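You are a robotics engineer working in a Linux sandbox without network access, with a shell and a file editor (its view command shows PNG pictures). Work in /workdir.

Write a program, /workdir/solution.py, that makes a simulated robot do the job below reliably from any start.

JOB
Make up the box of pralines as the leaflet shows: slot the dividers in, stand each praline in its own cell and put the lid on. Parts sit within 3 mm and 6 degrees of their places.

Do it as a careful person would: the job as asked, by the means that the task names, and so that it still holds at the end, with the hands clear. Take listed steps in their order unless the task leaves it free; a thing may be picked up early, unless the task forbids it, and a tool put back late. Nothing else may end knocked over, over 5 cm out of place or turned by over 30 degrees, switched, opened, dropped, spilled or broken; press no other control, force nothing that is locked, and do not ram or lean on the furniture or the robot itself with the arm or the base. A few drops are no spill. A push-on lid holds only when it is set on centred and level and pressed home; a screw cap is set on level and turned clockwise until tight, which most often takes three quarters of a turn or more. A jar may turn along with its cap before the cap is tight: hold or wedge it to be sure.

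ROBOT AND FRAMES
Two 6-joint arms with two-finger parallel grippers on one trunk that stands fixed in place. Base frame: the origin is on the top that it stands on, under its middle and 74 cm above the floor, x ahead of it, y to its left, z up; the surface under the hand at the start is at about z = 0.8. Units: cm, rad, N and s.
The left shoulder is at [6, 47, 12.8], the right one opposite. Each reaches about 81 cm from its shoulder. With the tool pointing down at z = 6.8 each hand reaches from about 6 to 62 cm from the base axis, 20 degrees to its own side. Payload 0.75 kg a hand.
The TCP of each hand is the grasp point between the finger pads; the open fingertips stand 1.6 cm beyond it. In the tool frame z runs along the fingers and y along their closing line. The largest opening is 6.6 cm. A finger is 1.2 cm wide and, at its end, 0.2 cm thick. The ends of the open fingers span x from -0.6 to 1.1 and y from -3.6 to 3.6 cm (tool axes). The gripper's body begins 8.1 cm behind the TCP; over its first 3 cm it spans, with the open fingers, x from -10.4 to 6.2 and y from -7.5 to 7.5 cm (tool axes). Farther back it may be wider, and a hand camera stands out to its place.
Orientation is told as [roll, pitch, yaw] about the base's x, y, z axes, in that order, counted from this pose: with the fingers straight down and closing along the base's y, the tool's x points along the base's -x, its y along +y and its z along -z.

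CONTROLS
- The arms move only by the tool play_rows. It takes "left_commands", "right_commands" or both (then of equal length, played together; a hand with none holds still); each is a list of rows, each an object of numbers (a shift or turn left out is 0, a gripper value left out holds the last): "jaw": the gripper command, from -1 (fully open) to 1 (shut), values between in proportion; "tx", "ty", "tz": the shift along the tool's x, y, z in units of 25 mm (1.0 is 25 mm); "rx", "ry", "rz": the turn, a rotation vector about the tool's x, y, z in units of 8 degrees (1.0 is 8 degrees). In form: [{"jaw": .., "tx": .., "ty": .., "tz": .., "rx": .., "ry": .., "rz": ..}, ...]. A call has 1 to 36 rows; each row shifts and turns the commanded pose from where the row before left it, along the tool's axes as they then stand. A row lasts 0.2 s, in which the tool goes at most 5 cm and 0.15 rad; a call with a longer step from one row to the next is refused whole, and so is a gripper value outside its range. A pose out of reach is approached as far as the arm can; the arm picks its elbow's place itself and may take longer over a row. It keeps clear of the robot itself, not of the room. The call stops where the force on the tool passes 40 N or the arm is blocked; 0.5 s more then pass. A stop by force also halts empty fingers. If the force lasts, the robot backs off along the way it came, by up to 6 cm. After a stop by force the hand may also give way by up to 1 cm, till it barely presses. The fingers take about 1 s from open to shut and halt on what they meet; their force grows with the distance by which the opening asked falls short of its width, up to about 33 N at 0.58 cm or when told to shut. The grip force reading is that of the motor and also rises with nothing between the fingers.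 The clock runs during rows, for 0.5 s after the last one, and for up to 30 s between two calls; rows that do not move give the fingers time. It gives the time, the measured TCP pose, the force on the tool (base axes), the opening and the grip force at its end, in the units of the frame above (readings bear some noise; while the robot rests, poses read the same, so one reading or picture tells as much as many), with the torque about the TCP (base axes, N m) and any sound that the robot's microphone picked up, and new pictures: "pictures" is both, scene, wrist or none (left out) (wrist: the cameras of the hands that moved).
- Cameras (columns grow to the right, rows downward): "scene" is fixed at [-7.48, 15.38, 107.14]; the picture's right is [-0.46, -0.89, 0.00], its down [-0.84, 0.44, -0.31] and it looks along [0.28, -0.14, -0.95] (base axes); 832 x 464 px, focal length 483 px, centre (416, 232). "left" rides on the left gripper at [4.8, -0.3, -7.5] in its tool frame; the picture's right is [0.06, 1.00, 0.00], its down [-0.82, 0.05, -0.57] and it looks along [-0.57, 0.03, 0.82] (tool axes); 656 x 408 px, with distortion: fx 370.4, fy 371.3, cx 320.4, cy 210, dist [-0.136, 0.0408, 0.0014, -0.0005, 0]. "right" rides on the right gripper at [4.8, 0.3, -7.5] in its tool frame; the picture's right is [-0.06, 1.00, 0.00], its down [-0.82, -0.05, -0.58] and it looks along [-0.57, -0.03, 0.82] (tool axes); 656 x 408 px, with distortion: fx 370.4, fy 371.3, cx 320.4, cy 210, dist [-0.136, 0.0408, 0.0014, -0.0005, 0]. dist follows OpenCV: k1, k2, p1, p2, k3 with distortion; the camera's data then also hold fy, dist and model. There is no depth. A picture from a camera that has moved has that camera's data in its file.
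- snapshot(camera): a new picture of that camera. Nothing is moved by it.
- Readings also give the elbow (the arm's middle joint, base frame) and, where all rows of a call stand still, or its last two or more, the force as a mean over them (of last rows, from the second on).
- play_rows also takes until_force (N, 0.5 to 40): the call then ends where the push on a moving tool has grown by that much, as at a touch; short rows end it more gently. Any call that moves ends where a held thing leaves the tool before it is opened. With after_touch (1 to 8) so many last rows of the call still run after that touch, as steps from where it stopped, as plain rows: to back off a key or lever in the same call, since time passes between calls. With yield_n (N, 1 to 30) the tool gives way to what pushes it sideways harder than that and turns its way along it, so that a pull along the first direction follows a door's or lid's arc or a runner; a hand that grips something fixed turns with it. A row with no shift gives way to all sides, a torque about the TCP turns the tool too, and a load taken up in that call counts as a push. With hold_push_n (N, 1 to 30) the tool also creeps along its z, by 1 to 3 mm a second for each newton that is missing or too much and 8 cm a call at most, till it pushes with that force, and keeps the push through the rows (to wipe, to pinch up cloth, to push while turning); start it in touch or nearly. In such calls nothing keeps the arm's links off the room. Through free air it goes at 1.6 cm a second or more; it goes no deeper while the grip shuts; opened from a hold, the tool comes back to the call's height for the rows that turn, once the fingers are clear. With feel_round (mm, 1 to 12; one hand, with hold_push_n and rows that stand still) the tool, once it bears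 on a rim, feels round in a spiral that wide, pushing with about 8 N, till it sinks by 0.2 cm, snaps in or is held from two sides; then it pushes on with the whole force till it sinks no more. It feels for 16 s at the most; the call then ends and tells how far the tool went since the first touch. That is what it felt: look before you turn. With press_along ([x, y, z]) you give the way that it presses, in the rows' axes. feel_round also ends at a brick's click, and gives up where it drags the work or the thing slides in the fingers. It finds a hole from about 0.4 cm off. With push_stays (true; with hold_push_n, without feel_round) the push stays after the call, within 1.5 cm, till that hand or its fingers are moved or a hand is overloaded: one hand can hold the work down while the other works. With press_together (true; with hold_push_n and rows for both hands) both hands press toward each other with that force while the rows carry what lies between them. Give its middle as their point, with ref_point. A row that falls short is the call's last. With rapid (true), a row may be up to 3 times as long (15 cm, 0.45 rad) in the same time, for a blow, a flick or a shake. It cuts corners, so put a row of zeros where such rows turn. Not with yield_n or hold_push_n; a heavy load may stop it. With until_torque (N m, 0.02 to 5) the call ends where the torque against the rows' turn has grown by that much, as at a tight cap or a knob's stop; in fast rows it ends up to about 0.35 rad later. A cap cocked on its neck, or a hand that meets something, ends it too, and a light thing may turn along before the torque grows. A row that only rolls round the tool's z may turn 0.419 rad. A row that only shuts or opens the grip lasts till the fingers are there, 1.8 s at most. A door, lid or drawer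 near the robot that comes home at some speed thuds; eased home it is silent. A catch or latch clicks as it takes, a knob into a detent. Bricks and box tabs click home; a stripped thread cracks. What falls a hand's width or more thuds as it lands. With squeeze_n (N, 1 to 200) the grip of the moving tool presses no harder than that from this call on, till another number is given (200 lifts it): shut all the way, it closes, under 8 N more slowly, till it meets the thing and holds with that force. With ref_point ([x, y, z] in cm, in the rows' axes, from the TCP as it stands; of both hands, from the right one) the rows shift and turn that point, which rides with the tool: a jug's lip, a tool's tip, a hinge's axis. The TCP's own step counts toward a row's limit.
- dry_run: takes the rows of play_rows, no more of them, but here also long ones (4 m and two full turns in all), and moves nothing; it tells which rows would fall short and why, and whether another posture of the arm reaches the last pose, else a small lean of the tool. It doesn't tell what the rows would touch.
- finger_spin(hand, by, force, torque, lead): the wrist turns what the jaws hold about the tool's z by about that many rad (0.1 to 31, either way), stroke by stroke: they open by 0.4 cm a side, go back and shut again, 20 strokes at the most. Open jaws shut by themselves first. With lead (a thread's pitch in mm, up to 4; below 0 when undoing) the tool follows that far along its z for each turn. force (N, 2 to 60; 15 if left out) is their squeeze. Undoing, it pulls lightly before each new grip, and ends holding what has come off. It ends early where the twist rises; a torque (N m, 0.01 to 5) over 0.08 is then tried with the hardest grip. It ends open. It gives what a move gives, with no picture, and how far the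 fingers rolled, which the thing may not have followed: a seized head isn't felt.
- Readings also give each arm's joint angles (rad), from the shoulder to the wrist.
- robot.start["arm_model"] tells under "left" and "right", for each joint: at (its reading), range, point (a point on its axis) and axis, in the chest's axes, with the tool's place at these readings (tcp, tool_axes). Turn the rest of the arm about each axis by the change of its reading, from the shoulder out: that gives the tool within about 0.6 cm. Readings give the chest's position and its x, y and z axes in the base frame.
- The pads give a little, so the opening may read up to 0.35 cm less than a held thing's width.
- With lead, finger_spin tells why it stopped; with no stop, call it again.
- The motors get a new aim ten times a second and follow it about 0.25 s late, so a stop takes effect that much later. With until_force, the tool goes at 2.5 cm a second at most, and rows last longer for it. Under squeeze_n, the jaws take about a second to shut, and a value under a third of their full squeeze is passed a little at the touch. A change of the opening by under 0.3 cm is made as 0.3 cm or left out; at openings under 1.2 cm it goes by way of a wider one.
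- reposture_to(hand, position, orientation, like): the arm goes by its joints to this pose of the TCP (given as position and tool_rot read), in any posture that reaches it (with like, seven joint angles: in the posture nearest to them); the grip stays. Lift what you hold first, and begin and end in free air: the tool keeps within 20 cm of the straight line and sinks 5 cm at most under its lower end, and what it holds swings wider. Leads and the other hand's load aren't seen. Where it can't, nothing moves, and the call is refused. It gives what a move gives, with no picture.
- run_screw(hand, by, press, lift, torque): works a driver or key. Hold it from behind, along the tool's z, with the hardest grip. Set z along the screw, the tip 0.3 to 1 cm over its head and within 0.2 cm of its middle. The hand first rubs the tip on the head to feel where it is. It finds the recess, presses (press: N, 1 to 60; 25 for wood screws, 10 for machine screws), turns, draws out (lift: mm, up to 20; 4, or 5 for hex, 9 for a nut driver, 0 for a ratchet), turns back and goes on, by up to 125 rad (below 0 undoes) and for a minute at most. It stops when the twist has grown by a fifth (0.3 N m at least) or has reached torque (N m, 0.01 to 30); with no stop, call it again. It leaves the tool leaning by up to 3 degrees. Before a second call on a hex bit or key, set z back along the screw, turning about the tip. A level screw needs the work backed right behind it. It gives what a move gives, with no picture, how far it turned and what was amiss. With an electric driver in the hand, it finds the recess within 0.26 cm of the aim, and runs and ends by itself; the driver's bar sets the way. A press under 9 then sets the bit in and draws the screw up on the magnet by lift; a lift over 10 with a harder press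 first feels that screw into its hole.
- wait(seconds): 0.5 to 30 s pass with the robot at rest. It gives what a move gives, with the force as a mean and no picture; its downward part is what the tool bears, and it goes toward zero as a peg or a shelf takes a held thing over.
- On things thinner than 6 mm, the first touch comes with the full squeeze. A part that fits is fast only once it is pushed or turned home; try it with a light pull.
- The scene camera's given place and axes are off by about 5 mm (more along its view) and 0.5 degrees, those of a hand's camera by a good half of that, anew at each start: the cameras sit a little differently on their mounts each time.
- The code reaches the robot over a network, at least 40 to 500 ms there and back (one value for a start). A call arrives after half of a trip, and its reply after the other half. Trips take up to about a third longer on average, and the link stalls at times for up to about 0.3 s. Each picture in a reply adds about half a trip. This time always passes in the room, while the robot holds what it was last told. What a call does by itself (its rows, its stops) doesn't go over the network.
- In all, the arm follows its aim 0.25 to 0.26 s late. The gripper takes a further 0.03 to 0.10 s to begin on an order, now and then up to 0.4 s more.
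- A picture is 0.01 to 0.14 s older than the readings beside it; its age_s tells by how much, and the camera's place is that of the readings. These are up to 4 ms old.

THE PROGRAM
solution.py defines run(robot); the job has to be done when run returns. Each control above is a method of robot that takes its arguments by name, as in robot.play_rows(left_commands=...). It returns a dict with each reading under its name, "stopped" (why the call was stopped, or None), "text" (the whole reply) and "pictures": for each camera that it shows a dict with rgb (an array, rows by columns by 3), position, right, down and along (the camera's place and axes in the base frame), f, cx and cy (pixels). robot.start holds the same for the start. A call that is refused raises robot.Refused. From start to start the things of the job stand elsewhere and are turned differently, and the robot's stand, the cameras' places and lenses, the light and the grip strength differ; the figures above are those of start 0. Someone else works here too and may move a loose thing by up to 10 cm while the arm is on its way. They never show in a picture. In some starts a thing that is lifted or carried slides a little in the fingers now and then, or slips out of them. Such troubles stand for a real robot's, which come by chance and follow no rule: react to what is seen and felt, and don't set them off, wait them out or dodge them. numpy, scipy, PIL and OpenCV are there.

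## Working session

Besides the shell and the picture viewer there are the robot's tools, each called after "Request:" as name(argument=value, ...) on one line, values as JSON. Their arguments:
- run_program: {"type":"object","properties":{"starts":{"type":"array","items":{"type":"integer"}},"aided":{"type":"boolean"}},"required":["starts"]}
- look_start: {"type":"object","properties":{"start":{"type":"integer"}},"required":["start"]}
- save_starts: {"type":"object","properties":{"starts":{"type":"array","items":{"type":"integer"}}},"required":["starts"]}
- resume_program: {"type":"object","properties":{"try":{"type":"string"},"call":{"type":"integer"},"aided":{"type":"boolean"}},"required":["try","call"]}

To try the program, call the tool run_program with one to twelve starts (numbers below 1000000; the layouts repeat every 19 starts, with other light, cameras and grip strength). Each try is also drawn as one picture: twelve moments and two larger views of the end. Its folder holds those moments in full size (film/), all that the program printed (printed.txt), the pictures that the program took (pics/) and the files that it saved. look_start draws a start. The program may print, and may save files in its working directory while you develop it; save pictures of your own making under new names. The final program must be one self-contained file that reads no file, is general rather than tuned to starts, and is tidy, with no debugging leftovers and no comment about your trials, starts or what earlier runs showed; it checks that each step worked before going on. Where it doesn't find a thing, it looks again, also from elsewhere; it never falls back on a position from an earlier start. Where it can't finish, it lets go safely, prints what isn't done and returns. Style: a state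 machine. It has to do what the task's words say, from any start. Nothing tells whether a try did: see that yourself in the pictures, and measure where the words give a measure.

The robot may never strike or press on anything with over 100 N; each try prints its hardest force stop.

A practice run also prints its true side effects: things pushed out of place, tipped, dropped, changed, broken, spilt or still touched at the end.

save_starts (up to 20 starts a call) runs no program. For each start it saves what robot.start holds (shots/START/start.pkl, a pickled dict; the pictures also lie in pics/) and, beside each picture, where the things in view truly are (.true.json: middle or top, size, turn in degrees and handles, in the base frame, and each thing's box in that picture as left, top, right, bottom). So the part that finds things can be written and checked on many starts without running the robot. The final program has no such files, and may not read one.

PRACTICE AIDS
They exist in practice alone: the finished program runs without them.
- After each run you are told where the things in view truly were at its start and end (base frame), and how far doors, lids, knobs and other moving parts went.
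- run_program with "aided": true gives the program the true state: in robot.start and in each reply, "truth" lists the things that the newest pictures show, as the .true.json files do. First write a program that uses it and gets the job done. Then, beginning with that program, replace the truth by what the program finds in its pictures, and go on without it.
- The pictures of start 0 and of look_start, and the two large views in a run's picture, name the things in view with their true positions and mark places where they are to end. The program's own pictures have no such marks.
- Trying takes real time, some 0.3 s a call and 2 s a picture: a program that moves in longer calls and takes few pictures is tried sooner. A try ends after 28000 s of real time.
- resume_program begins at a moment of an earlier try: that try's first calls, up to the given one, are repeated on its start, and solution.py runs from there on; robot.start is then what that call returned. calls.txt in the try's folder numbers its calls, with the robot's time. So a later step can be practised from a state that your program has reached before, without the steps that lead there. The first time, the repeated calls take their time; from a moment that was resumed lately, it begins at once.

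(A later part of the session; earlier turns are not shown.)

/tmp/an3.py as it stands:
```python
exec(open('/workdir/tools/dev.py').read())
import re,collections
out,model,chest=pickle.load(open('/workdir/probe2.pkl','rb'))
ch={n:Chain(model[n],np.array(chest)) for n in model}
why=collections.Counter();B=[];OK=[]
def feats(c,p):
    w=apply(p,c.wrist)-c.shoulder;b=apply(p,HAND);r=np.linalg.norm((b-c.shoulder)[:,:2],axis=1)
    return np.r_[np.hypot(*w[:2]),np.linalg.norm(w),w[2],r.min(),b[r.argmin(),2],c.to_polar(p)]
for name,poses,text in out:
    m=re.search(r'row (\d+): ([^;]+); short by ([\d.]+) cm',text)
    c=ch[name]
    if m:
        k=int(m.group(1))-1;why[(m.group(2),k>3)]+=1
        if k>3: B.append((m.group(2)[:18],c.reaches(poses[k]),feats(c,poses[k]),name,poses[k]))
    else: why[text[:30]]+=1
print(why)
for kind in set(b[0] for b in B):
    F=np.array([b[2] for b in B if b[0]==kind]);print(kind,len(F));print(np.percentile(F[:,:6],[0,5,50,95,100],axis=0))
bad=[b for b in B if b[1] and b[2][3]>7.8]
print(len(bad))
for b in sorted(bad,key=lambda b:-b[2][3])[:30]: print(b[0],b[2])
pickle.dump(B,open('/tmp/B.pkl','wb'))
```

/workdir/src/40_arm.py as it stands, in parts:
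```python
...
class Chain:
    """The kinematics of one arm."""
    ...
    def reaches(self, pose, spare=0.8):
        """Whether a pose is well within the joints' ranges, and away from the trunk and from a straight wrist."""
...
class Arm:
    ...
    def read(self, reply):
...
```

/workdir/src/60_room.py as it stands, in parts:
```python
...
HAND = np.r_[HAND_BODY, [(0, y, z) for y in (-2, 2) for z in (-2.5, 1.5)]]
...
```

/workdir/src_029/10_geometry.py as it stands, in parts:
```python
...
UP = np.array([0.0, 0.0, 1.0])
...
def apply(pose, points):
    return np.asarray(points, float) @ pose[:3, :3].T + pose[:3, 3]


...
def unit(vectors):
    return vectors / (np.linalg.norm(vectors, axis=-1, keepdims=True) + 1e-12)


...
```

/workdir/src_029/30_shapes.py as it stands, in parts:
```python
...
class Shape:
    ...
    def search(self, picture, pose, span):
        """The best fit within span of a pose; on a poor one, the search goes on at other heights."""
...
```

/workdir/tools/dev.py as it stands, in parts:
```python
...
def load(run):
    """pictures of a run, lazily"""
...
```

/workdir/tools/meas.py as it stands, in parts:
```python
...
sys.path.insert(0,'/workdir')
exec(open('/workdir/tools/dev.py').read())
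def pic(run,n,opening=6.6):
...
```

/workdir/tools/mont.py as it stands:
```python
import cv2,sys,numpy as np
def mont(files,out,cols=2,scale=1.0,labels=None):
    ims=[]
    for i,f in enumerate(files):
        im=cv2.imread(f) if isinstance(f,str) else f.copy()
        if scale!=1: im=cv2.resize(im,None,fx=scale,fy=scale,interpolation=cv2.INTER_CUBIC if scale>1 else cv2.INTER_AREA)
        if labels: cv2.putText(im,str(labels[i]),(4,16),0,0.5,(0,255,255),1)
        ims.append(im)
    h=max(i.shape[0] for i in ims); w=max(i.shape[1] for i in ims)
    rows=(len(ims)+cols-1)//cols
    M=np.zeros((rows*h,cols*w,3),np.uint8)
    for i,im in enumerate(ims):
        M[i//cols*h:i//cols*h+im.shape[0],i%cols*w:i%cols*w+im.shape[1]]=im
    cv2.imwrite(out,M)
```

```bash
cd /workdir && sed -n 1,330p src/90_job.py
```

```text
# ---------------------------------------------------------------- the job

PATIENCE = 24  # so many setbacks without progress end the job
SURE = 1000  # the merit of a thing whose place is known
SURVEY = {"left": [(14, 14, 0.3), (36, 4, 0.5), (46, 20, 0.3), (44, 38, 0), (22, 30, 0.3)],
          "right": [(14, -10, -0.3), (36, -6, -0.5), (46, -20, -0.3), (44, -42, 0), (28, -44, 0), (22, -26, -0.3)]}


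class Job:
    """The state machine. Each state is a method that does one step and returns the next state, or raises Setback.

    Getting ready: set_up_cameras, find_box, calibrate, survey, find_rack.
    Each divider: post_watch, take_divider, slot_divider, leave_divider.
    Each praline and the lid: choose, inspect (look_around), decide, take, lift, put or put_lid, release.
    Checks: check_cell (centre), check_box, check_lid.
    """

    def __init__(self, robot):
        self.robot = robot
        self.left, self.right = self.arms = [Arm(robot, "left"), Arm(robot, "right")]
        self.calibration = Calibration(self.arms)
        self.slotted, self.things = [], []  # the dividers that are in, and the loose things that are known
        self.filled, self.unchecked, self.askew = [], [], set()  # cells
        self.box_checked, self.lid_fell, self.lid_on = True, False, False
        self.surveys = self.setbacks = self.centrings = 0
        self.room = self.pictures = self.thing = self.plan = self.grip = self.lid_home = self.at_work = None

    def progress(self):
        return len(self.slotted) + len(self.filled) - len(self.unchecked)

    def recover(self, state, setback):
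        """The state to go on from after a setback. A grip that has failed is noted, so that another is tried."""
        print("Setback:", setback)
        if not isinstance(setback, Setback): import traceback; note("VALUE ERROR", traceback.format_exc())  #D
        self.setbacks += 1
        if state in (self.take, self.lift):
            self.room.mishaps.append(self.thing.pose @ self.plan.grip)
        return getattr(setback, "state", None) or (self.decide if state == self.take else state)

    # ---- looking

    def park(self, arm):
        arm.travel(tool_at((33, 42 * arm.side, 26), 0, 0.1), 18)

    def employ(self, arm):
        """Have the other hand out of the way."""
        self.at_work, other = arm, self.right if arm is self.left else self.left
        if distance(other.pose[:3, 3], (33, 42 * other.side)) > 3 or other.pose[2, 3] < 20:
            self.park(other)

    def glance(self, arm, x, y, twist=0.0):
        """A picture of a place on the table and of all around it, from high up."""
        arm.travel(arm.viewpoint(np.array([x, y, 0.0]), 35, twist, -0.25), 18)
        return arm.look()

    def sight(self, arm, name, shape, view, span=1.0):
        """Look at a fixed thing from a viewpoint and, if it is there, calibrate by it."""
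        arm.travel(arm.viewpoint(self.calibration.pose_of(name)[:3, 3] + 2 * UP, *view), 8)
        picture = arm.look()
        pose = invert(picture.pose) @ self.calibration.pose_of(name)
        fit = shape.search(picture, pose, span)
        note(name, arm.name, picture.index, fit.share, fit.agreeing, mm(difference(picture.pose @ fit.pose, self.calibration.pose_of(name))))  #D
        if fit.share > max(0.62, 0.75 - 0.04 * self.setbacks) and fit.agreeing > 60:
            self.calibration.add(name, picture, fit)
            return True
        return False

    def locate(self, picture, name, shape):
        """The pose of a fixed thing as a hand sees it from where it is now."""
        expected = self.calibration.pose_of(name)
        fit = shape.fit(picture, invert(picture.pose) @ expected, (0.15, 0.006), (6, 4, 3, 2))
        note("  locate", name, picture.index, fit.share, fit.agreeing, mm(difference(picture.arm.pose, picture.pose @ fit.pose @ invert(expected) @ picture.arm.pose))[:3])  #D
        return picture.pose @ fit.pose if fit.agreeing > 25 else expected

    # ---- getting ready

    def set_up_cameras(self):
        """Find how each camera sits on its hand."""
        for arm in self.arms:
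            self.park(arm)
            wide = arm.look()
            arm.open_to(1.4)
            arm.mount = fit_mount([wide, arm.look()], arm.mount)
            arm.open_to(WIDEST)
        return self.find_box

    def find_box(self):
        """Look for the box with the scene camera and with the right hand, each time from another place."""
        scene = Picture(self.robot.snapshot(camera="scene")["pictures"]["scene"])
        record(scene)  #D
        away, angle = min(self.setbacks, 3), 2.4 * self.setbacks
        nearer = self.glance(self.right, 27 + 3 * away * np.cos(angle), 3 + 6 * away * np.sin(angle))
        for patch in sorted(blue_patches(nearer) + blue_patches(scene), key=lambda patch: -patch[3])[:4]:
            note("patch", np.array(patch))  #D
            self.calibration.places["box"] = np.array(patch[:3])
            if self.sight(self.right, "box", BoxShape(), (32, 0, -0.1), 3.5):
                return self.calibrate
        raise Setback("the box was not found")

    def calibrate(self):
        """Find the joint errors of both arms by looking at the box from several sides."""
        for arm in (self.right, self.left):
            seen = arm is self.right or self.sight(arm, "box", BoxShape(), (32, 0, -0.1), 3.5)
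            for view in ((27, -0.6, 0), (25, 0.7, 0), (24, 0, 0.3)):
                seen += self.sight(arm, "box", BoxShape(), view, (3.5, 2, 1, 1)[seen])
            if seen < 3:
                raise Setback(f"the {arm.name} hand does not see the box well")
            if arm is self.right:
                self.park(arm)
        return self.survey

    def survey(self):
        """Look over the whole table with both hands, each time from somewhat different places."""
        STATE["tag"] = "survey"  #D
        self.pictures, swing, aside = [], 0.4 * np.sin(2.2 * self.surveys), 9 * np.sin(1.3 * self.surveys) ** 3
        self.surveys += 1
        for arm in (self.left, self.right):
            self.employ(arm)
            for x, y, twist in SURVEY[arm.name]:
                self.pictures.append(self.glance(arm, x, y + aside * arm.side, twist + swing))
        self.park(self.right)
        self.room = self.left.room = self.right.room = Room(self.pictures, self.calibration.pose_of("box"))
        self.things = self.room.spot(self.pictures)
        self.room.bow = next((thing.place for thing in self.things if thing.kind is LID), None)
        note("things", [(t.kind.name[:2], round(float(t.merit)), t.place[:2].round()) for t in self.things])  #D
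        return self.find_rack if len(self.slotted) < len(DIVIDERS) else self.choose

    def find_rack(self):
        """Find the rack of dividers among the wooden things that the survey has shown."""
        box, shape = self.calibration.places["box"], RackShape(DIVIDERS)
        patches = [patch for p in self.pictures for patch in wooden_patches(p) if distance(patch, box) > 15]
        for patch in sorted(patches, key=lambda patch: distance(patch, box))[:4]:
            self.calibration.places["rack"] = np.r_[patch[:2], box[2]]
            if (self.sight(self.left, "rack", shape, (28, 0, -0.1), 3)
                    and self.sight(self.left, "rack", shape, (22, -0.9, 0))):
                return self.post_watch
        raise Setback("the rack was not found", self.survey)

    # ---- dividers

    def divider_grip(self, divider):
        """The tool's pose in the divider's frame: as upright as the arm's reach allows."""
        slot = shift(z=4) @ self.calibration.pose_of("box") @ divider.in_box
        pinch = 0, -1.0 if divider.long else 0, DIVIDER_HEIGHT - 0.95
        grips = [tool_at(pinch, -np.pi / 2, lean) @ invert(TIPS) for lean in np.radians([0, 8, 16, 24, 30])]
        return next((grip for grip in grips if self.left.chain.reaches(slot @ grip, 2.5)), grips[-1])

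    def post_watch(self):
        """Set the right hand where it sees the face of the next dividers and is out of the left one's way."""
        box, long = self.calibration.pose_of("box"), DIVIDERS[len(self.slotted)].long
        work = [shift(z=rise) @ box @ divider.in_box @ self.divider_grip(divider)
                for divider in DIVIDERS if divider.long == long for rise in (0, divider.show_height + 1)]
        twist = bearing(box[:3, 0]) + (0.7 if long else 1.5) - bearing(box[:3, 3] - self.right.chain.shoulder)
        views = [self.right.viewpoint(box[:3, 3] + 2.5 * UP, gap, twist, 0.25) for gap in range(28, 46)]
        view = next((view for view in views if min(gap_between_hands(view, pose) for pose in work) > 5), views[-1])
        note("watch gap", 28 + [v is view for v in views].index(True))  #D
        self.right.travel(view, 14)
        return self.take_divider

    def take_divider(self):
        """Draw the next divider out of the rack by its upper edge."""
        divider, arm = DIVIDERS[len(self.slotted)], self.left
        STATE["tag"] = f"div{len(self.slotted)}"  #D
        grip = self.divider_grip(divider)
        arm.open_to(1.8)
        arm.travel(shift(z=1.6) @ self.calibration.pose_of("rack") @ divider.in_rack @ grip, 8)
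        slot = self.locate(arm.look(), "rack", RackShape(DIVIDERS[len(self.slotted):])) @ divider.in_rack
        arm.approach(slot @ grip, 0.12, 3, UP)
        arm.squeeze(HARDEST)
        note("  grip", arm.opening, arm.grip_force)  #D
        self.grip = to_pose(to_vector(invert(slot) @ arm.pose @ invert(grip)) * [0, 1, 1, 1, 0, 0]) @ grip
        arm.move(shift(z=3) @ arm.pose, speed=1)
        return self.slot_divider

    def watch_divider(self, divider, box, expected, spans=()):
        """Fit the divider as the right hand sees it, near an expected pose in the box."""
        picture, tool = self.right.look(), invert(box) @ self.left.pose
        seen = invert(picture.pose) @ self.locate(picture, "box", BoxShape(self.slotted))
        fit = fit_divider(picture, seen, self.slotted, divider, expected, tool, spans)  #D
        LOG[-1]["extra"] = dict(box=seen, div=fit.pose, k=len(self.slotted), tool=tool)  #D
        note("  watch", fit.share, fit.agreeing, "slip", mm(to_vector(self.grip @ invert(tool) @ fit.pose))[1:4], "at", mm(to_vector(invert(divider.in_box) @ fit.pose)))  #D
        return fit  #D
        return fit_divider(picture, seen, self.slotted, divider, expected, tool, spans)

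    def correct_grip(self, divider, box):
        """See how the divider truly sits in the fingers."""
        expected = invert(box) @ self.left.pose @ invert(self.grip)
        held = self.watch_divider(divider, box, expected, (0.6, 1.5))
        if held.share < 0.45 or held.agreeing < 25:
            state = self.take_divider if self.left.opening < 0.04 else self.slot_divider
            raise Setback("the divider does not show in the fingers", state)
        slip = to_vector(invert(held.pose) @ expected) * [0, 1, 1, 1, 0, 0]
        self.grip = to_pose(slip * np.where(np.abs(slip) < [1, 0.15, 0.15, 0.008, 1, 1], 0.5, 1)) @ self.grip

    def slot_divider(self):
        """Lead the lower end of the tilted divider into its slot and against the wall, then level the divider down."""
        divider, arm = DIVIDERS[len(self.slotted)], self.left
        box, tilt = self.calibration.pose_of("box"), 0.5 / divider.half_length
        groping = min(0.07 + 0.01 * self.setbacks, 0.13) * np.sin(2.4 * self.setbacks)
        aside = -0.01 - groping if divider.long else 0.05 + groping

        def tool_for(along, height, pitch, slot=divider.in_box):
            return box @ slot @ shift(aside, along, height) @ turn(x=pitch) @ self.grip

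        def miss(goal):
            return difference(arm.pose, goal)[:3] @ (box @ divider.in_box)[:3, :3]

        in_view = (divider if divider.long else DIVIDERS[2]).in_box
        arm.travel(tool_for(0.3, divider.show_height, tilt, in_view), min(9, arm.pose[2, 3] + 1))
        box = self.locate(arm.look(), "box", BoxShape(self.slotted))
        self.correct_grip(divider, box)
        if not divider.long:
            arm.move(tool_for(0.3, 3.5, tilt))
            box = self.locate(arm.look(), "box", BoxShape(self.slotted))
        above, inside = tool_for(0.2, 2.75, tilt), tool_for(-0.2, 1.45, tilt)
        arm.approach(above, origin=unit(difference(above, inside)[:3]))
        arm.move(inside, speed=0.2, trust=0)
        note("  P2", 10 * miss(inside), arm.reply["left_wrist_force"])  #D
        aside -= 0.8 * miss(inside)[0]
        arm.move(tool_for(-0.22, 0.95, 0.8 * tilt), tool_for(-0.03, 0.45, 0), speed=0.2, trust=0)
        note("  P3", 10 * (miss(tool_for(-0.03, 0.45, 0)) + [aside, 0, 0]), arm.reply["left_wrist_force"])  #D
        if miss(tool_for(0, 0.45, 0))[2] < 0.35:
            arm.move(tool_for(0.03, -0.45, 0), speed=0.25, trust=0)
            arm.bear_down(14 if miss(tool_for(0, 0, 0))[2] > 0.1 else 9)
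        note("  P4", mm(to_vector(invert(box @ divider.in_box) @ arm.pose @ invert(self.grip))), arm.reply["left_wrist_force"])  #D
        if miss(tool_for(0, 0, 0))[2] < 0.5 and self.gap_under(divider, box) < 0.8:
            arm.open_to(1.3)
            if self.gap_under(divider, box) < 0.24:
                return self.leave_divider
            arm.squeeze(HARDEST)
        arm.move(tool_for(0, 3.3, 0), speed=0.6, trust=0)
        raise Setback("the divider did not go into its slots")

    def gap_under(self, divider, box):
        """How far the higher end of a divider in its slots is seen to be over the floor of the box."""
        fit = self.watch_divider(divider, box, divider.in_box)
        offset = to_vector(invert(divider.in_box) @ fit.pose)
        return offset[2] + abs(offset[3]) * divider.half_length if fit.share > 0.4 else np.inf

    def leave_divider(self):
        """Draw the open fingers off a divider that was seen to be down in its slots."""
        divider = DIVIDERS[len(self.slotted)]
        self.left.move(shift(z=4) @ self.left.pose, speed=1)
        self.slotted.append(divider)
        if len(self.slotted) == len(DIVIDERS):
            return self.choose
        return self.take_divider if DIVIDERS[len(self.slotted)].long == divider.long else self.post_watch

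    # ---- pralines and lid

    def seat(self, cell):
        """The pose of what belongs in a cell, or of the lid."""
        if cell == ON_TOP:
            return self.room.box @ shift(z=LID.seat_height) @ turn(z=np.pi / 2)
        return self.room.box @ shift(*cell, PATTERN[cell].seat_height)

    def free_seats(self, kind):
        """Where a thing of a kind is wanted, by cell. A lid that has fallen is first laid flat where it came from."""
        if kind is LID:
            return {None: self.lid_home} if self.lid_fell else {ON_TOP: self.seat(ON_TOP)}
        return {cell: self.seat(cell) for cell in PATTERN if PATTERN[cell] is kind and cell not in self.filled}

    def seated(self):
        return [Thing(PATTERN[cell], self.seat(cell)) for cell in self.filled]

    def fill(self, cell):
        self.filled.append(cell)
        self.unchecked.append(cell)
        self.box_checked &= len(self.filled) < len(PATTERN)

    def see_box(self, picture, *held):
        """The box as it shows in a picture, with all that is in it and with things held over it."""
        pralines = [apply(invert(self.room.box), thing.place) for thing in self.seated() + list(held)]
        return self.locate(picture, "box", BoxShape(self.slotted, pralines))

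    def look_at(self, arm, place):
        """A picture of a place; at the box it is anchored to the box."""
        picture = arm.look()
        if self.room.at_box(place):
            picture.anchor(self.see_box(picture), self.room.box)
            LOG[-1]["anchor"] = picture.box, picture.correction  #D
        return picture

    def close_views(self, arm, place, back):
        """Three poses from which a hand sees a place, from as different sides as are handy."""
        outward, drawn_back = bearing(place - arm.chain.shoulder), shift(back - 5.5, 0, -back)
        views = [(tool_at(place, outward + twist, lean) @ drawn_back, 0.04 * twist ** 2 + 0.5 * lean ** 2)
                 for twist, lean in product(np.linspace(-1.6, 1.6, 9), (-0.2, 0, 0.2, 0.4, 0.55))]
        views = [(pose, cost) for pose, cost in views if arm.chain.reaches(pose) and self.room.is_clear(pose)]
        if not views:
            lean = 0.1 if distance(place, arm.chain.shoulder) > 30 else -0.7
            return [arm.viewpoint(place, 2 * back + 12, twist, lean) for twist in (0, -0.6, 0.6)]
        rays = unit(np.array([place - (pose @ arm.mount)[:3, 3] for pose, _ in views]))
        costs = np.array([cost for _, cost in views])
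        chosen = [costs.argmin()]
        while len(chosen) < 3:
            chosen.append((np.linalg.norm(rays[:, None] - rays[chosen], axis=2).min(1).clip(0, 0.45) - costs).argmax())
        return [views[k][0] for k in chosen]

    def study(self, place, back=7, arm=None):
        """Three pictures of a place from close by, with the hand last used unless the other is much nearer."""
        arm = arm or min(self.arms, key=lambda arm: distance(arm.chain.shoulder, place) - 20 * (arm is self.at_work))
        self.employ(arm)
        arm.open_to(WIDEST)
        pictures = []
        for view in self.close_views(arm, place, back):
            arm.travel(view, 8.5 + 3 * self.lid_fell)
            pictures.append(self.look_at(arm, place))
        return pictures

    def confirm(self, pictures, spotted):
        """The loose things that are truly where some were spotted."""
        found = [search_body(pictures, thing.kind, self.room.guesses(thing)) for thing in spotted]
        note("  confirm", pictures[0].index, [(t.kind.name[:2], round(float(t.merit), 1), t.place, round(np.degrees(tilt_of(t.pose)))) for t in found])  #D
        return surest([thing for thing in found if thing.place[2] > 0.6
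                       and thing.merit * thing.colour_share(pictures) > 0.7 * thing.kind.least_merit
                       and all(np.linalg.norm(thing.place - other.place) > 1.5 for other in self.seated())])

    def plan_move(self, arms):
        others = [other for other in self.things if distance(other.place, self.thing.place) > 2.2]
        planner = Planner(self.room, self.arms, self.thing, others)
        return best_plan(plan for arm in arms for plan in planner.plans(arm, self.free_seats(self.thing.kind)))

    def choose(self):
        """Check the box wherever there is doubt; else pick what to fetch next, in the leaflet's order."""
        if not self.lid_fell and (self.unchecked or not self.box_checked):
            return self.check_cell if self.unchecked else self.check_box
        kind = LID if self.lid_fell else next(kind for kind in PRALINES + [LID] if self.free_seats(kind))
        alike = [thing for thing in self.things if thing.kind is kind]
        self.thing = max(alike, key=lambda thing: thing.merit, default=Thing(kind, np.eye(4)))
```

```bash
cd /workdir && sed -n 330,640p src/90_job.py
```

```text
        self.thing = max(alike, key=lambda thing: thing.merit, default=Thing(kind, np.eye(4)))
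        if not alike:
            self.box_checked = kind is LID
            raise Setback(f"no {kind.name} is in sight", self.survey)
        return self.inspect

    def inspect(self):
        """Look at the chosen thing from close by, with the hand that is likely to move it."""
        kind, place = self.thing.kind, self.thing.place
        STATE["tag"] = f"inspect {kind.name}"  #D
        self.things = [thing for thing in self.things if thing is not self.thing]
        rough = self.plan_move(self.arms)
        if rough is None:
            note("  unreachable", place, float(self.thing.merit))  #D
            raise Setback(f"a {kind.name} is out of reach", self.choose)
        pictures = self.study(place, 12 if kind is LID else 7, rough.arm)
        spotted = self.room.spot(pictures, self.seated())
        outside = [thing for thing in spotted if not self.room.at_box(thing.place)]
        near = [thing for thing in spotted
                if distance(thing.place, place) < 6 and (thing.kind is kind or thing in outside)]
        if not any(thing.kind is kind and distance(thing.place, place) < 0.8 for thing in near):
            near.append(Thing(kind, shift(*place)))
        near = self.confirm(pictures, near)
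        note("  expected", place)  #D
        alike = [thing for thing in near if thing.kind is kind]
        if not alike:
            raise Setback(f"the {kind.name} is not where it was", self.look_around)
        self.thing = min(alike, key=lambda thing: distance(thing.place, place))
        for cell, seat in self.free_seats(kind).items():
            if cell in PATTERN and stands_in(self.thing, seat):
                self.fill(cell)
                return self.choose
        self.things = distinct([self.thing] + near + self.things + outside)
        return self.decide

    def look_around(self):
        """Look for things around the place where one was missed."""
        arm, place = self.at_work, self.thing.place
        arm.travel(arm.viewpoint(place, 32, 0, -0.25), 8.5)
        elsewhere = [thing for thing in self.room.spot([arm.look()]) if distance(thing.place, place) > 2]
        self.things = distinct(elsewhere + self.things)
        return self.choose

    def decide(self):
        """Plan the thing's move, with the hand that has looked at it if that can do it."""
        plan = self.plan_move([self.at_work]) or self.plan_move(self.arms)
        if plan is None:
            self.thing.merit = 0
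            raise Setback(f"no way was found to move the {self.thing.kind.name}", self.choose)
        self.plan = plan
        note("  plan", plan.arm.name, float(plan.cost), plan.cell, plan.goal[:3, 3], "open", float(plan.opening), np.degrees([tilt_of(plan.goal)]), [np.degrees(plan.arm.chain.to_polar(x @ plan.grip)[3:]) for x in (self.thing.pose, plan.goal)])  #D
        return self.take

    def holds(self):
        arm = self.plan.arm
        return arm.taken_at is not None and 1.5 < arm.opening < 2 * self.thing.kind.body.radius + 0.6

    def take(self):
        """See that the thing is still in its place, and grip it gently."""
        arm, kind = self.plan.arm, self.thing.kind
        STATE["tag"] = f"take {kind.name}"  #D
        self.employ(arm)
        arm.open_to(self.plan.opening)
        arm.travel(shift(z=3) @ self.thing.pose @ self.plan.grip, 7.5)
        picture = self.look_at(arm, self.thing.place)
        leeway = 0.3, 0.3, 0.05, 0.002, 0.002, 0.002 if kind in ROUND else 0.05
        seen = refine_body([picture], kind, [self.thing.pose], leeway)
        note("  before", len(LOG) - 1, float(seen.merit), mm(difference(seen.pose, self.thing.pose)))  #D
        LOG[-1]["extra"] = dict(kind=kind.name, pose=seen.pose)  #D
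        if seen.merit < 0.5 * kind.least_merit:
            raise Setback(f"the {kind.name} has moved", self.inspect)
        pose = invert(picture.correction) @ seen.pose
        if kind is LID and self.lid_home is None:
            self.lid_home = stood_up(pose)
        arm.approach(pose @ self.plan.grip, *((0.1, 3) if picture.box is None else (0.05, 5)))
        arm.squeeze(kind.squeeze)
        note("  grip", arm.opening, arm.grip_force, "tips", (picture.correction @ arm.pose @ TIPS)[2, 3])  #D
        hard_squeeze(self, arm)  #D
        self.grip = invert(pose) @ arm.pose
        self.grip = self.grip @ shift(y=invert(self.grip)[1, 3])
        self.grip[:3, :3] = self.plan.grip[:3, :3]
        return self.lift

    def lift(self):
        """Raise the thing a little, and see that it stays in the fingers."""
        arm, kind = self.plan.arm, self.thing.kind
        if self.holds():
            arm.move(shift(z=3) @ arm.taken_at, speed=1)
        if not self.holds():
            arm.open_to(self.plan.opening)
            arm.lift_off()
            raise Setback(f"the fingers do not hold the {kind.name}", self.inspect)
        self.things = [thing for thing in self.things if thing is not self.thing]
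        self.box_checked &= kind is LID or not self.room.at_box(self.thing.place)
        return self.put_lid if kind is LID else self.put

    def hover(self, rise, height, load=()):
        """Carry the thing to some way over its goal; give a picture of it, and its pose if it has not slid."""
        arm, kind = self.plan.arm, self.thing.kind
        test_drop(self, arm, rise, height, load)  #D
        if self.holds():
            arm.travel(shift(z=rise) @ self.plan.goal @ self.grip, height, 2.2, load)
        if not self.holds():
            arm.open_to(WIDEST)
            self.box_checked, self.lid_fell = False, kind is LID
            raise Setback(f"the {kind.name} slipped out of the fingers", self.survey)
        return arm.look(), arm.pose @ invert(self.grip)

    def turn_back(self):
        """Change the plan so that the thing is set down where it came from."""
        self.plan.goal, self.plan.cell = shift(z=0.25) @ self.thing.pose, None
        raise Setback(f"the {self.thing.kind.name} has slid in the fingers")

    def put(self):
        """Lower the praline to the table, or as deep into its cell as the fingers fit between the dividers."""
        arm, kind, cell, goal = self.plan.arm, self.thing.kind, self.plan.cell, self.plan.goal
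        STATE["tag"] = f"put {kind.name}"  #D
        picture, expected = self.hover(3, 8)
        held = refine_body([picture], kind, [expected], (0.06, 0.06, 0.3, 0.002, 0.002, 0.002))
        note("  held", picture.index, float(held.merit), arm.opening, mm(difference(held.pose, expected)))  #D
        LOG[-1]["extra"] = dict(kind=kind.name, pose=held.pose)  #D
        if cell and kind is not CHERRY and tilt_of(search_body([picture], kind, [held.place]).pose) > 0.25:
            self.turn_back()
        if held.merit > 0.35 * kind.least_merit:
            self.grip = invert(held.pose) @ arm.pose
        rise = max(0.1, self.room.least_rise(goal @ self.grip, arm.opening + 0.1))
        if cell:
            goal = self.see_box(picture, held) @ invert(self.room.box) @ goal
        arm.approach(shift(z=rise + 0.45) @ goal @ self.grip, 0.06 if cell else 0.15)
        arm.move(shift(z=rise) @ goal @ self.grip, speed=0.25, trust=0)
        note("  down", float(rise), mm(difference(arm.pose, shift(z=rise) @ goal @ self.grip))[:3], arm.reply[f"{arm.name}_wrist_force"])  #D
        peek(arm, "low")  #D
        return self.release

    def put_lid(self):
        """Lower the lid straight onto the box, or onto the table, and press it lightly."""
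        arm, goal = self.plan.arm, self.plan.goal
        STATE["tag"] = "put lid"  #D
        picture, expected = self.hover(4.5, 11, apply(invert(self.grip), LID_OUTLINE))
        turned = [expected @ turn(z=yaw) for yaw, in lattice((0.3, 0.05))]
        held = refine_body([picture], LID, turned, (0.15, 0.15, 0.15, 0.03, 0.03, 0.06), 0)
        note("  held", picture.index, float(held.merit), arm.opening, mm(difference(held.pose, expected)))  #D
        LOG[-1]["extra"] = dict(kind=LID.name, pose=held.pose)  #D
        slid = difference(held.pose, expected)
        if self.plan.cell and (held.merit < LID.least_merit or np.hypot(*slid[3:5]) > 0.09):
            self.turn_back()
        if held.merit > LID.least_merit:
            self.grip = invert(nudge(expected, slid * [1, 1, 1, 0, 0, 1])) @ arm.pose
        if self.plan.cell:
            goal = self.see_box(picture) @ invert(self.room.box) @ goal
        arm.approach(shift(z=2.5) @ goal @ self.grip, origin=1.4 * UP)
        arm.move(shift(z=-0.25) @ goal @ self.grip, speed=0.3, trust=0)
        note("  lid", mm(difference(arm.pose, goal @ self.grip)), arm.reply[f"{arm.name}_wrist_force"])  #D
        return self.release

    def release(self):
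        """Let go of the thing, and note where it now is."""
        arm, kind, cell = self.plan.arm, self.thing.kind, self.plan.cell
        arm.open_to(arm.opening + (0.34 if cell in PATTERN else 1.2))
        peek(arm, "open")  #D
        arm.lift_off()
        if cell == ON_TOP:
            return self.check_lid
        if cell:
            self.fill(cell)
        else:
            self.things.append(Thing(kind, stood_up(self.plan.goal), SURE))
            self.lid_fell = False
            self.setbacks += 1
        return self.choose

    # ---- checks

    def check_cell(self):
        """See that a praline stands upright in the middle of its cell."""
        cell = self.unchecked[-1]
        kind, seat = PATTERN[cell], self.seat(cell)
        STATE["tag"] = f"check {kind.name}"  #D
        self.thing = search_body(self.study(seat[:3, 3]), kind, [seat[:3, 3]])
        LOG[-1]["extra"] = dict(kind=kind.name, pose=self.thing.pose, cell=cell)  #D
        note("  CELL", kind.name, cell, len(LOG) - 1, float(self.thing.merit), mm(offset_from(seat, self.thing)), np.array(STATE["rival"]))  #D
        centred = is_centred(self.thing, seat, 0.18 + 0.01 * self.centrings)
        if stands_in(self.thing, seat) and not centred and self.centrings < 6:
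            return self.centre
        self.unchecked.pop()
        self.centrings = 0
        if not stands_in(self.thing, seat):
            self.filled.remove(cell)
            self.box_checked = False
            raise Setback(f"a {kind.name} does not stand in its cell", self.choose)
        self.askew.discard(cell)
        if not is_centred(self.thing, seat, 0.29):
            self.askew.add(cell)
        return self.choose

    def centre(self):
        """Push a praline into the middle of its cell by closing the fingers on its top."""
        kind, seat = self.thing.kind, self.seat(self.unchecked[-1])
        STATE["tag"] = f"centre {kind.name}"  #D
        self.centrings += 1
        offset = offset_from(seat, self.thing)
        across = bearing(seat[:3, 0]) + bearing(offset) - (0 if kind in ROUND else wrap(bearing(offset), np.pi / 2))
        play = 2 * np.hypot(*offset[:2]) + (0.4 if kind in ROUND else 0.85)
        opening = kind.body.width(self.thing.pose, turn(z=across)[:3, 0]) + play
        planner = Planner(self.room, self.arms, Thing(kind, seat), [])
        plan = best_plan(plan for arm in self.arms for plan in planner.pinches(arm, across, opening))
        if plan is None:
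            return self.check_cell
        self.plan, arm = plan, plan.arm
        rise = self.room.least_rise(seat @ plan.grip, opening)
        self.employ(arm)
        arm.open_to(opening)
        arm.travel(shift(z=3) @ seat @ plan.grip, 8)
        arm.approach(invert(self.look_at(arm, seat[:3, 3]).correction) @ shift(z=rise) @ seat @ plan.grip, 0.06)
        peek(arm, "around")  #D
        arm.squeeze(kind.squeeze)
        note("  centre", arm.name, float(rise), arm.opening, arm.grip_force)  #D
        peek(arm, "pinched")  #D
        arm.open_to(arm.opening + 0.5)
        arm.lift_off()
        return self.check_cell

    def check_box(self):
        """See that all that was put into the box is still in its place, and that nothing else has got into it."""
        STATE["tag"] = "check box"  #D
        pictures = self.study(self.room.box[:3, 3] + RIM * UP, 12)
        spotted = [thing for thing in self.room.spot(pictures, self.seated())
                   if thing.kind is not LID and self.room.at_box(thing.place)]
        strays = [Thing(stray.kind, stray.pose, SURE) for stray in self.confirm(pictures, spotted)]
        strays += [Thing(self.thing.kind, self.seat(cell), SURE) for cell in PATTERN
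                   if cell not in self.filled and not self.room.is_empty(cell, pictures)]
        self.things = distinct(strays + self.things)
        for cell in self.filled:
            seen = search_body(pictures, PATTERN[cell], [self.seat(cell)[:3, 3]])
            note("  AUDIT", PATTERN[cell].name, cell, pictures[0].index, float(seen.merit), mm(offset_from(self.seat(cell), seen)), np.array(STATE["rival"]))  #D
            if not (stands_in(seen, self.seat(cell)) and is_centred(seen, self.seat(cell), 0.2)):
                self.unchecked.append(cell)
        self.box_checked = True
        return self.choose

    def check_lid(self):
        """See that the lid is down on the box, square and in the middle."""
        STATE["tag"] = "check lid"  #D
        seat = self.seat(ON_TOP)
        lid = search_body(self.study(seat[:3, 3], 12), LID, [seat[:3, 3]])
        note("  LID", len(LOG) - 3, float(lid.merit), mm(offset_from(seat, lid)), np.array(STATE["rival"]))  #D
        if stands_in(lid, seat) and is_centred(lid, seat, 0.24) and offset_from(seat, lid)[2] < 0.3:
            self.lid_on = True
            return None
        self.lid_fell = lid.merit < LID.least_merit or distance(lid.place, seat[:3, 3]) > 1
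        self.box_checked = not self.lid_fell
        self.things = [lid]
        raise Setback("the lid does not sit on the box", self.choose)

    def finish(self):
        """Set down what is still held, clear the hands and tell what is not done."""
        for arm in self.arms:
            try:
                if arm.taken_at is not None:
                    arm.travel(shift(z=0.3) @ arm.taken_at, 11, 2.2)
                    arm.open_to(arm.opening + 0.6)
                    arm.lift_off()
                self.park(arm)
            except Setback as setback:
                print(setback)
        counts = {"dividers not slotted in": len(DIVIDERS) - len(self.slotted),
                  "pralines not in their cells": len(PATTERN) - len(self.filled),
                  "pralines not seen to be in the middle of their cells": len(self.askew.union(self.unchecked)),
                  "lid not on": int(not self.lid_on)}
        missing = [f"{what}: {count}" for what, count in counts.items() if count]
        print("Not done: " + "; ".join(missing) if missing else "The box is made up.")


def offset_from(seat, thing):
    """How a thing is shifted and turned from a seat, leaving out turns that make no difference to it."""
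    offset = to_vector(invert(seat) @ stood_up(thing.pose))
    offset[5] = 0 if thing.kind in ROUND else wrap(offset[5], np.pi if thing.kind is LID else np.pi / 2)
    return offset


def stands_in(thing, seat):
    return (thing.merit > 0.7 * thing.kind.least_merit and tilt_of(thing.pose) < UPRIGHT
            and np.linalg.norm(thing.place - seat[:3, 3]) < 1.1)


def is_centred(thing, seat, tolerance):
    offset = offset_from(seat, thing)
    return np.hypot(*offset[:2]) < tolerance and abs(offset[5]) < 0.3 * tolerance


def run(robot):
    robot = Spy(robot)  #D
    job = Job(robot)
    state, progress = job.set_up_cameras, 0
    while state and job.setbacks < PATIENCE:
        try:
            note("STATE", state.__name__, robot.calls, robot.clock)  #D
            if job.progress() >= STOP_AT or robot.calls > MAX_CALLS: break  #D
            state = state()
        except (Setback, ValueError) as setback:  # a fit that has nothing to go by raises ValueError
            state = job.recover(state, setback)
        if job.progress() > progress:
            progress, job.setbacks = job.progress(), 0
    job.finish()
run = saving(run)  #D
```

```bash
cd /workdir && export OMP_NUM_THREADS=1 && python /tmp/an3.py | cut -c1-200 | head -70; ls exp; cat tools/paths.py
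```

```text
Counter({("the arm would meet the robot's body", True): 805, 'every row is in reach': 269, ('joint 5 at its end (1 is at the shoulder)', True): 108, ("the arm can't take that pose from this posture", 
joint 1 at its end 4
[[ 0.71 24.83 23.4   0.24 22.48  7.62]
 [ 1.35 25.55 24.2   0.24 23.18  7.72]
 [ 6.01 32.19 31.59  0.39 37.73  8.61]
 [ 8.13 36.16 36.1   0.55 52.03 11.17]
 [ 8.32 36.4  36.39  0.55 52.69 11.56]]
the arm can't take 13
[[ 0.11 18.64 18.62  0.04 17.06  5.  ]
 [ 0.18 18.83 18.83  0.12 19.18  5.54]
 [ 0.82 25.06 25.04  0.77 30.66  7.72]
 [ 1.57 33.98 33.98  1.56 43.6  11.34]
 [ 1.77 37.03 37.01  1.74 43.82 11.34]]
joint 5 at its end 108
[[ 2.37 21.64 21.5   0.05 23.49  5.  ]
 [ 2.66 26.59 25.69  0.26 29.83  5.  ]
 [ 9.48 34.79 33.32  0.96 38.77  7.62]
 [17.18 39.18 37.65  3.42 50.08 11.34]
 [18.89 40.02 38.65  5.18 55.41 11.34]]
the arm would meet 805
[[ 1.01 11.44  5.51  0.02  4.01  5.  ]
 [ 4.96 15.31  7.67  0.44 10.88  5.91]
 [14.29 21.32 14.3   4.28 18.74 13.16]
 [22.63 25.77 22.04  9.81 30.91 17.69]
 [25.61 27.73 26.13 12.88 43.49 21.41]]
joint 1, 5 at its  1
[[ 6.14 35.04 34.5   0.26 51.84  5.66]
 [ 6.14 35.04 34.5   0.26 51.84  5.66]
 [ 6.14 35.04 34.5   0.26 51.84  5.66]
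 [ 6.14 35.04 34.5   0.26 51.84  5.66]
 [ 6.14 35.04 34.5   0.26 51.84  5.66]]
174
the arm would meet [21.22 22.78  8.26 12.88 13.9  21.41  2.14  5.56 -0.65 -0.21  1.88]
the arm would meet [25.32 27.6  11.   11.71  7.06 13.16  0.85  8.23  0.23  0.64 -0.34]
the arm would meet [25.61 26.73  7.65 11.66  4.01 13.16  0.84  5.16  0.24  0.66 -0.36]
the arm would meet [25.46 27.73 11.   11.58  7.33 13.16 -0.85  8.48  0.27  0.64 -0.4 ]
the arm would meet [25.09 26.48  8.46 11.48 15.75 14.06 -0.26  5.55  0.39  0.54 -0.63]
the arm would meet [24.14 26.37 10.61 11.45 15.69 13.16 -0.13  7.05  0.24  0.56 -0.4 ]
the arm would meet [19.83 20.83  6.37 11.22 12.41 19.5  -0.49  3.37  0.63 -0.19  1.28]
the arm would meet [24.17 25.1   6.75 11.12 13.74 13.16  0.11  3.54  0.33  0.55 -0.55]
the arm would meet [24.37 25.9   8.77 11.04 15.45 14.06  0.75  5.26  0.36  0.5  -0.63]
the arm would meet [24.91 26.86 10.04 11.02 16.15 12.25  0.47  7.39 -0.    0.69  0.  ]
the arm would meet [23.67 27.   12.98 10.96 17.8  12.88  1.36  9.2  -0.2   0.56  0.34]
the arm would meet [22.7  24.96 10.38 10.81 14.34 13.16 -0.07  5.89  0.21  0.48 -0.41]
the arm would meet [18.74 20.26  7.72 10.76  9.39 18.59 -0.05  2.08  0.39 -0.07 -1.76]
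the arm would meet [20.04 21.    6.3  10.67 14.48 18.59 -0.29  3.45  0.66 -0.14  1.36]
the arm would meet [24.08 25.77  9.18 10.58 14.62 12.22  1.59  5.93 -0.07  0.63  0.11]
the arm would meet [22.11 25.15 11.99 10.52 17.23 13.16  0.79  7.16  0.19  0.45 -0.41]
the arm would meet [22.57 26.42 13.74 10.51 17.44 13.16  0.1   9.05 -0.15  0.48  0.29]
the arm would meet [18.02 19.65  7.83 10.5  11.35 19.5  -0.48  2.43  0.39 -0.16  1.18]
the arm would meet [20.42 21.2   5.7  10.49 11.24 18.12  1.18  2.51  0.64 -0.08  1.44]
the arm would meet [23.61 24.66  7.1  10.43 12.21 12.25  0.07  3.56 -0.13  0.6   0.21]
the arm would meet [19.08 21.03  8.85 10.41 15.14 18.12  2.09  3.97 -0.48 -0.07  1.72]
the arm would meet [19.   19.88  5.85 10.4   8.65 18.59  0.84  2.25 -0.59 -0.16  1.85]
the arm would meet [24.56 26.59 10.18 10.39 17.25 14.97  0.38  7.05 -0.49  0.42  0.87]
the arm would meet [23.86 26.01 10.34 10.29 16.91 14.06  0.29  6.72 -0.4   0.46  0.71]
the arm would meet [18.58 19.86  7.01 10.29 12.57 18.59  0.76  3.    0.55 -0.17  1.27]
the arm would meet [22.61 24.17  8.54 10.28 14.31 13.16  0.75  4.17 -0.27  0.47  0.52]
the arm would meet [23.18 24.43  7.7  10.27 12.51 12.25 -0.37  3.91 -0.15  0.57  0.26]
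the arm would meet [22.83 25.25 10.79 10.26 14.73 12.88 -1.84  6.28  0.05  0.52 -0.1 ]
the arm would meet [18.02 19.27  6.83 10.23 10.4  20.09  1.61  4.25 -0.61 -0.33  2.06]
the arm would meet [24.5  27.22 11.87 10.2  19.15 14.97  0.72  8.95 -0.53  0.4   0.92]
cherry.py
"""kinematic check of travel paths: python tools/paths.py ROOM SEED COUNT [near]"""
__name__='x'
exec(open('/workdir/t68.py').read())
import collections
LIM=np.array([[-3.05433, 3.05433], [-1.81514, 1.22173], [0.03491, 3.10669], [-3.05433, 3.05433], [-1.8326, 2.19911], [-3.05433, 3.05433]])
def check(arm,path,R):
    bad={}
    prev=arm.joints
    for j in path:
        for s in (.5,1):
            q=prev+(j-prev)*s;p=arm.chain.pose(q);b=apply(p,np.r_[HAND_BODY,[(0,-3,1.6),(0,3,1.6)]])
            m=np.minimum(q-LIM[:,0],LIM[:,1]-q)
            def worst(k,v): bad[k]=round(min(bad.get(k,9),float(v)),2)
            if m.min()<.04: worst(f'joint{m.argmin()}',m.min())
            if abs(q[4])<.15: worst('straight',abs(q[4]))
            g=(np.linalg.norm(b[:,None,:2]-POSTS[:,:2],axis=2)-POSTS[:,2]).min(0)
            if g[0]<0: worst('trunk',g[0])
            if g[1:].min()<0: worst('foot',g[1:].min())
            x,y,z=apply(invert(R.leaflet),b).T;f=z*np.sin(LEAFLET_LEAN)-x*np.cos(LEAFLET_LEAN);k=(np.abs(y)<LEAFLET_WIDTH/2)&(z<26)
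            if k.any() and f[k].min()<0: worst('leaflet',f[k].min())
            if b[:,0].max()>R.far_end: worst('wall',R.far_end-b[:,0].max())
            if b[:-2,2].min()<.3: worst('table',b[:-2,2].min())
        prev=j
    return bad
def main(run,seed,count,near):
    R,arms,things=room_of(run);R.bow=None;R.mishaps=[];rng=np.random.default_rng(seed)
    job=Job.__new__(Job);job.arms=arms;job.left,job.right=arms;job.room=R;job.filled=[];job.lid_fell=False;job.at_work=None
    log=[]
    for a in arms:
        a.room=R
        def follow(path,trust=0,a=a):
            b=check(a,path,R)
            if b: log.append((STATE['tag'],a.name[0],b))
            a.joints=path[-1]
        a.follow=follow;a.open_to=lambda w:None
    job.look_at=lambda arm,place:None
    home=[a.joints.copy() for a in arms];tally=collections.Counter()
    for n in range(count):
        for a,h in zip(arms,home): a.joints=h.copy();job.park(a)
        log.clear()
        while True:
            place=np.r_[rng.uniform((4,-50),(24,-28)) if near=='foot' else rng.uniform((-4,-30),(14,14)) if near else rng.uniform((0,-55),(R.box[0,3]+19,22)),0]
            if on_map(R.elbow_room,place[None])[0]>2 and R.is_open(place) and not R.at_box(place) and min(distance(place,t.place) for t in things)>4 and distance(place,(0,0))>8: break
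        kind=PRALINES[rng.integers(4)];tilt=rng.choice({CHERRY:[0,124,180],DARK:[0,90,140],PISTACHIO:[0,90,180],LAYERED:[0]}[kind])
        p=shift(*place)@turn(z=rng.uniform(0,6.3))@turn(y=np.radians(tilt));p[2,3]=kind.body.rest_height(p)
        job.thing=Thing(kind,p);job.things=[t for t in things if t.kind is LID or rng.random()<.5];out=[]
        for step in range(8):
            plan=job.plan_move(arms)
            if plan is None: out.append('NONE');break
            a=plan.arm
            STATE['tag']=f'study{step}';job.study(job.thing.place,7,a)
            STATE['tag']=f'take{step}';a.travel(shift(z=3)@job.thing.pose@plan.grip,7.5);a.move(job.thing.pose@plan.grip);a.move(shift(z=3)@a.pose)
            STATE['tag']=f'put{step}';a.travel(shift(z=3)@plan.goal@plan.grip,8,2.2)
            if plan.cell: STATE['tag']='check';job.study(plan.goal[:3,3]);out.append('cell');break
            job.thing=Thing(kind,settle(kind,plan.goal) if kind in ROUND else plan.goal);out.append(f"{a.name[0]}{plan.cost:.0f}({plan.goal[0,3]:.0f},{plan.goal[1,3]:.0f}){deg(job.thing.pose)}")
        tally[out[-1] if out[-1] in('cell','NONE') else 'loop']+=1;tally['bad']+=bool(log);tally['steps']+=len(out)-1
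        if log or out[-1]!='cell': print(n,kind.name[:4],place[:2].round(),tilt,out,log[:4],flush=True)
    print(run,dict(tally))
main(sys.argv[1],int(sys.argv[2]),int(sys.argv[3]),sys.argv[4] if len(sys.argv)>4 else '')
```

```bash
cd /workdir && export OMP_NUM_THREADS=1 && cat > /tmp/an4.py <<'EOF'
exec(open('/workdir/tools/dev.py').read())
import re,collections
from scipy.optimize import least_squares
out,model,chest=pickle.load(open('/workdir/probe2.pkl','rb'))
ch={n:Chain(model[n],np.array(chest)) for n in model}
print(ch['left'].points, ch['left'].wrist, ch['left'].upper_arm, ch['left'].forearm)
P=[];Y=[];N=[]
for name,poses,text in out:
    m=re.search(r'row (\d+): ([^;]+); short by ([\d.]+) cm',text)
    if m:
        k=int(m.group(1))-1
        if k>3:
            if 'body' in m.group(2):
                P.append(poses[k]);Y.append(1);N.append(name)
            for j in range(max(4,k-3),k): P.append(poses[j]);Y.append(0);N.append(name)
    else:
        for j in range(len(poses)-3,len(poses)): P.append(poses[j]);Y.append(0);N.append(name)
P=np.array(P);Y=np.array(Y)
def elbow(c,p):
    w=apply(p,c.wrist)-c.shoulder;L=np.linalg.norm(w);o=unit(w*[1,1,0])
    a=np.arcsin(w[2]/L)+np.arccos(np.clip((L*L+c.upper_arm**2-c.forearm**2)/(2*L*c.upper_arm),-1,1))
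    return c.shoulder+c.upper_arm*(np.cos(a)*o+np.sin(a)*UP)
S=np.array([ch[n].shoulder for n in N]);E=np.array([elbow(ch[n],p) for n,p in zip(N,P)])
ok=np.array([ch[n].reaches(p) for n,p in zip(N,P)])
pickle.dump((P,Y,S,E,ok,N),open('/tmp/D.pkl','wb'))
def seg(pts,a,b):
    d=(b-a)[:,None];t=np.clip(((pts-a[:,None])*d).sum(2)/(d*d).sum(2),0,1)
    return np.linalg.norm(pts-a[:,None]-t[...,None]*d,axis=2)
H=HAND@P[:,:3,:3].swapaxes(1,2)+P[:,None,:3,3]
df=seg(H,S*[1,1,0],S);du=seg(H,S,E)
b=(Y==1)&ok
print(b.sum(),((Y==0)&ok).sum())
print('foot',np.percentile(df.min(1)[b],[0,5,25,50,75,95,99,100]))
print('upper',np.percentile(du.min(1)[b],[0,5,25,50,75,95,99,100]))
m=np.minimum(df,du)
print('both',np.percentile(m.min(1)[b],[0,5,25,50,75,95,99,100]))
for i in sorted(set(m.argmin(1)[b])):
    s=b&(m.argmin(1)==i);print(HAND[i].round(1),s.sum(),np.percentile(m.min(1)[s],[0,50,100]).round(1))
EOF
python /tmp/an4.py
```

```text
[[ 5.98 46.99  7.99]
 [ 5.98 46.99 12.79]
 [17.67 30.5  35.75]
 [29.02 14.5  39.65]
 [34.69  6.5  41.6 ]
 [34.55  6.65 31.12]] [ -0.01   0.   -19.97] 30.58983164386493 29.99838162301426
552 1986
foot [ 1.81  4.4   5.98  7.22  8.72 10.62 11.7  12.91]
upper [ 2.14  3.91  5.52  7.04  8.46 10.2  11.13 12.83]
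both [ 1.81  3.89  5.46  6.93  8.46 10.18 11.13 12.83]
[-10.4  -7.5  -8.1] 36 [2.3 4.4 7.5]
[-10.4  -7.5 -11.1] 1 [8.2 8.2 8.2]
[-10.4   7.5  -8.1] 29 [1.8 5.2 7.9]
[-10.4   7.5 -11.1] 1 [7.8 7.8 7.8]
[-7.1 -7.5 -8.1] 15 [4.4 7.  9.3]
[ -7.1  -7.5 -11.1] 2 [5.8 6.1 6.4]
[-7.1  7.5 -8.1] 19 [3.3 6.5 8.5]
[ -7.1   7.5 -11.1] 6 [ 6.1  8.5 10.3]
[-3.8 -7.5 -8.1] 12 [3.9 7.4 8.9]
[ -3.8  -7.5 -11.1] 1 [8.8 8.8 8.8]
[-3.8  7.5 -8.1] 20 [4.3 7.7 9.1]
[ -3.8   7.5 -11.1] 3 [10.2 10.5 11.2]
[-0.4 -7.5 -8.1] 21 [ 7.7  9.1 10.8]
[ -0.4  -7.5 -11.1] 3 [ 8.6  9.3 10.2]
[-0.4  7.5 -8.1] 12 [ 7.1  9.1 10.5]
[ -0.4   7.5 -11.1] 5 [ 8.3  9.3 12.8]
[ 2.9 -7.5 -8.1] 14 [4.4 8.2 9.3]
[  2.9  -7.5 -11.1] 3 [8.6 8.9 9.1]
[ 2.9  7.5 -8.1] 13 [4.8 8.4 9.3]
[  2.9   7.5 -11.1] 2 [ 9.   9.8 10.5]
[ 6.2 -7.5 -8.1] 73 [ 3.6  7.7 10.9]
[  6.2  -7.5 -11.1] 12 [3.5 5.2 8.4]
[ 6.2 -3.8 -8.1] 3 [7.3 7.4 8.7]
[  6.2  -3.8 -11.1] 1 [6.4 6.4 6.4]
[  6.2   0.  -11.1] 1 [9.8 9.8 9.8]
[ 6.2  3.8 -8.1] 2 [6.8 7.9 8.9]
[  6.2   3.8 -11.1] 2 [6.9 6.9 6.9]
[ 6.2  7.5 -8.1] 81 [ 3.4  7.5 10.2]
[  6.2   7.5 -11.1] 14 [2.5 5.1 7.4]
[  5.  -5. -23.] 1 [6.2 6.2 6.2]
[  5.   0. -23.] 1 [7.8 7.8 7.8]
[  5.   5. -23.] 1 [6.9 6.9 6.9]
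[-2.9 -6.5 -5.5] 18 [3.8 5.3 7.3]
[-2.9  6.5 -5.5] 14 [4.8 5.6 7.2]
[ 1.8 -6.5 -5.5] 17 [4.7 5.6 8.7]
[ 1.8  6.5 -5.5] 15 [4.  5.6 8.3]
[ 6.5  0.  -6. ] 37 [ 5.4  8.2 11.6]
[ 0.  -2.   1.5] 21 [ 3.9  5.5 11.7]
[0.  2.  1.5] 20 [4.1 6.  8.9]
```

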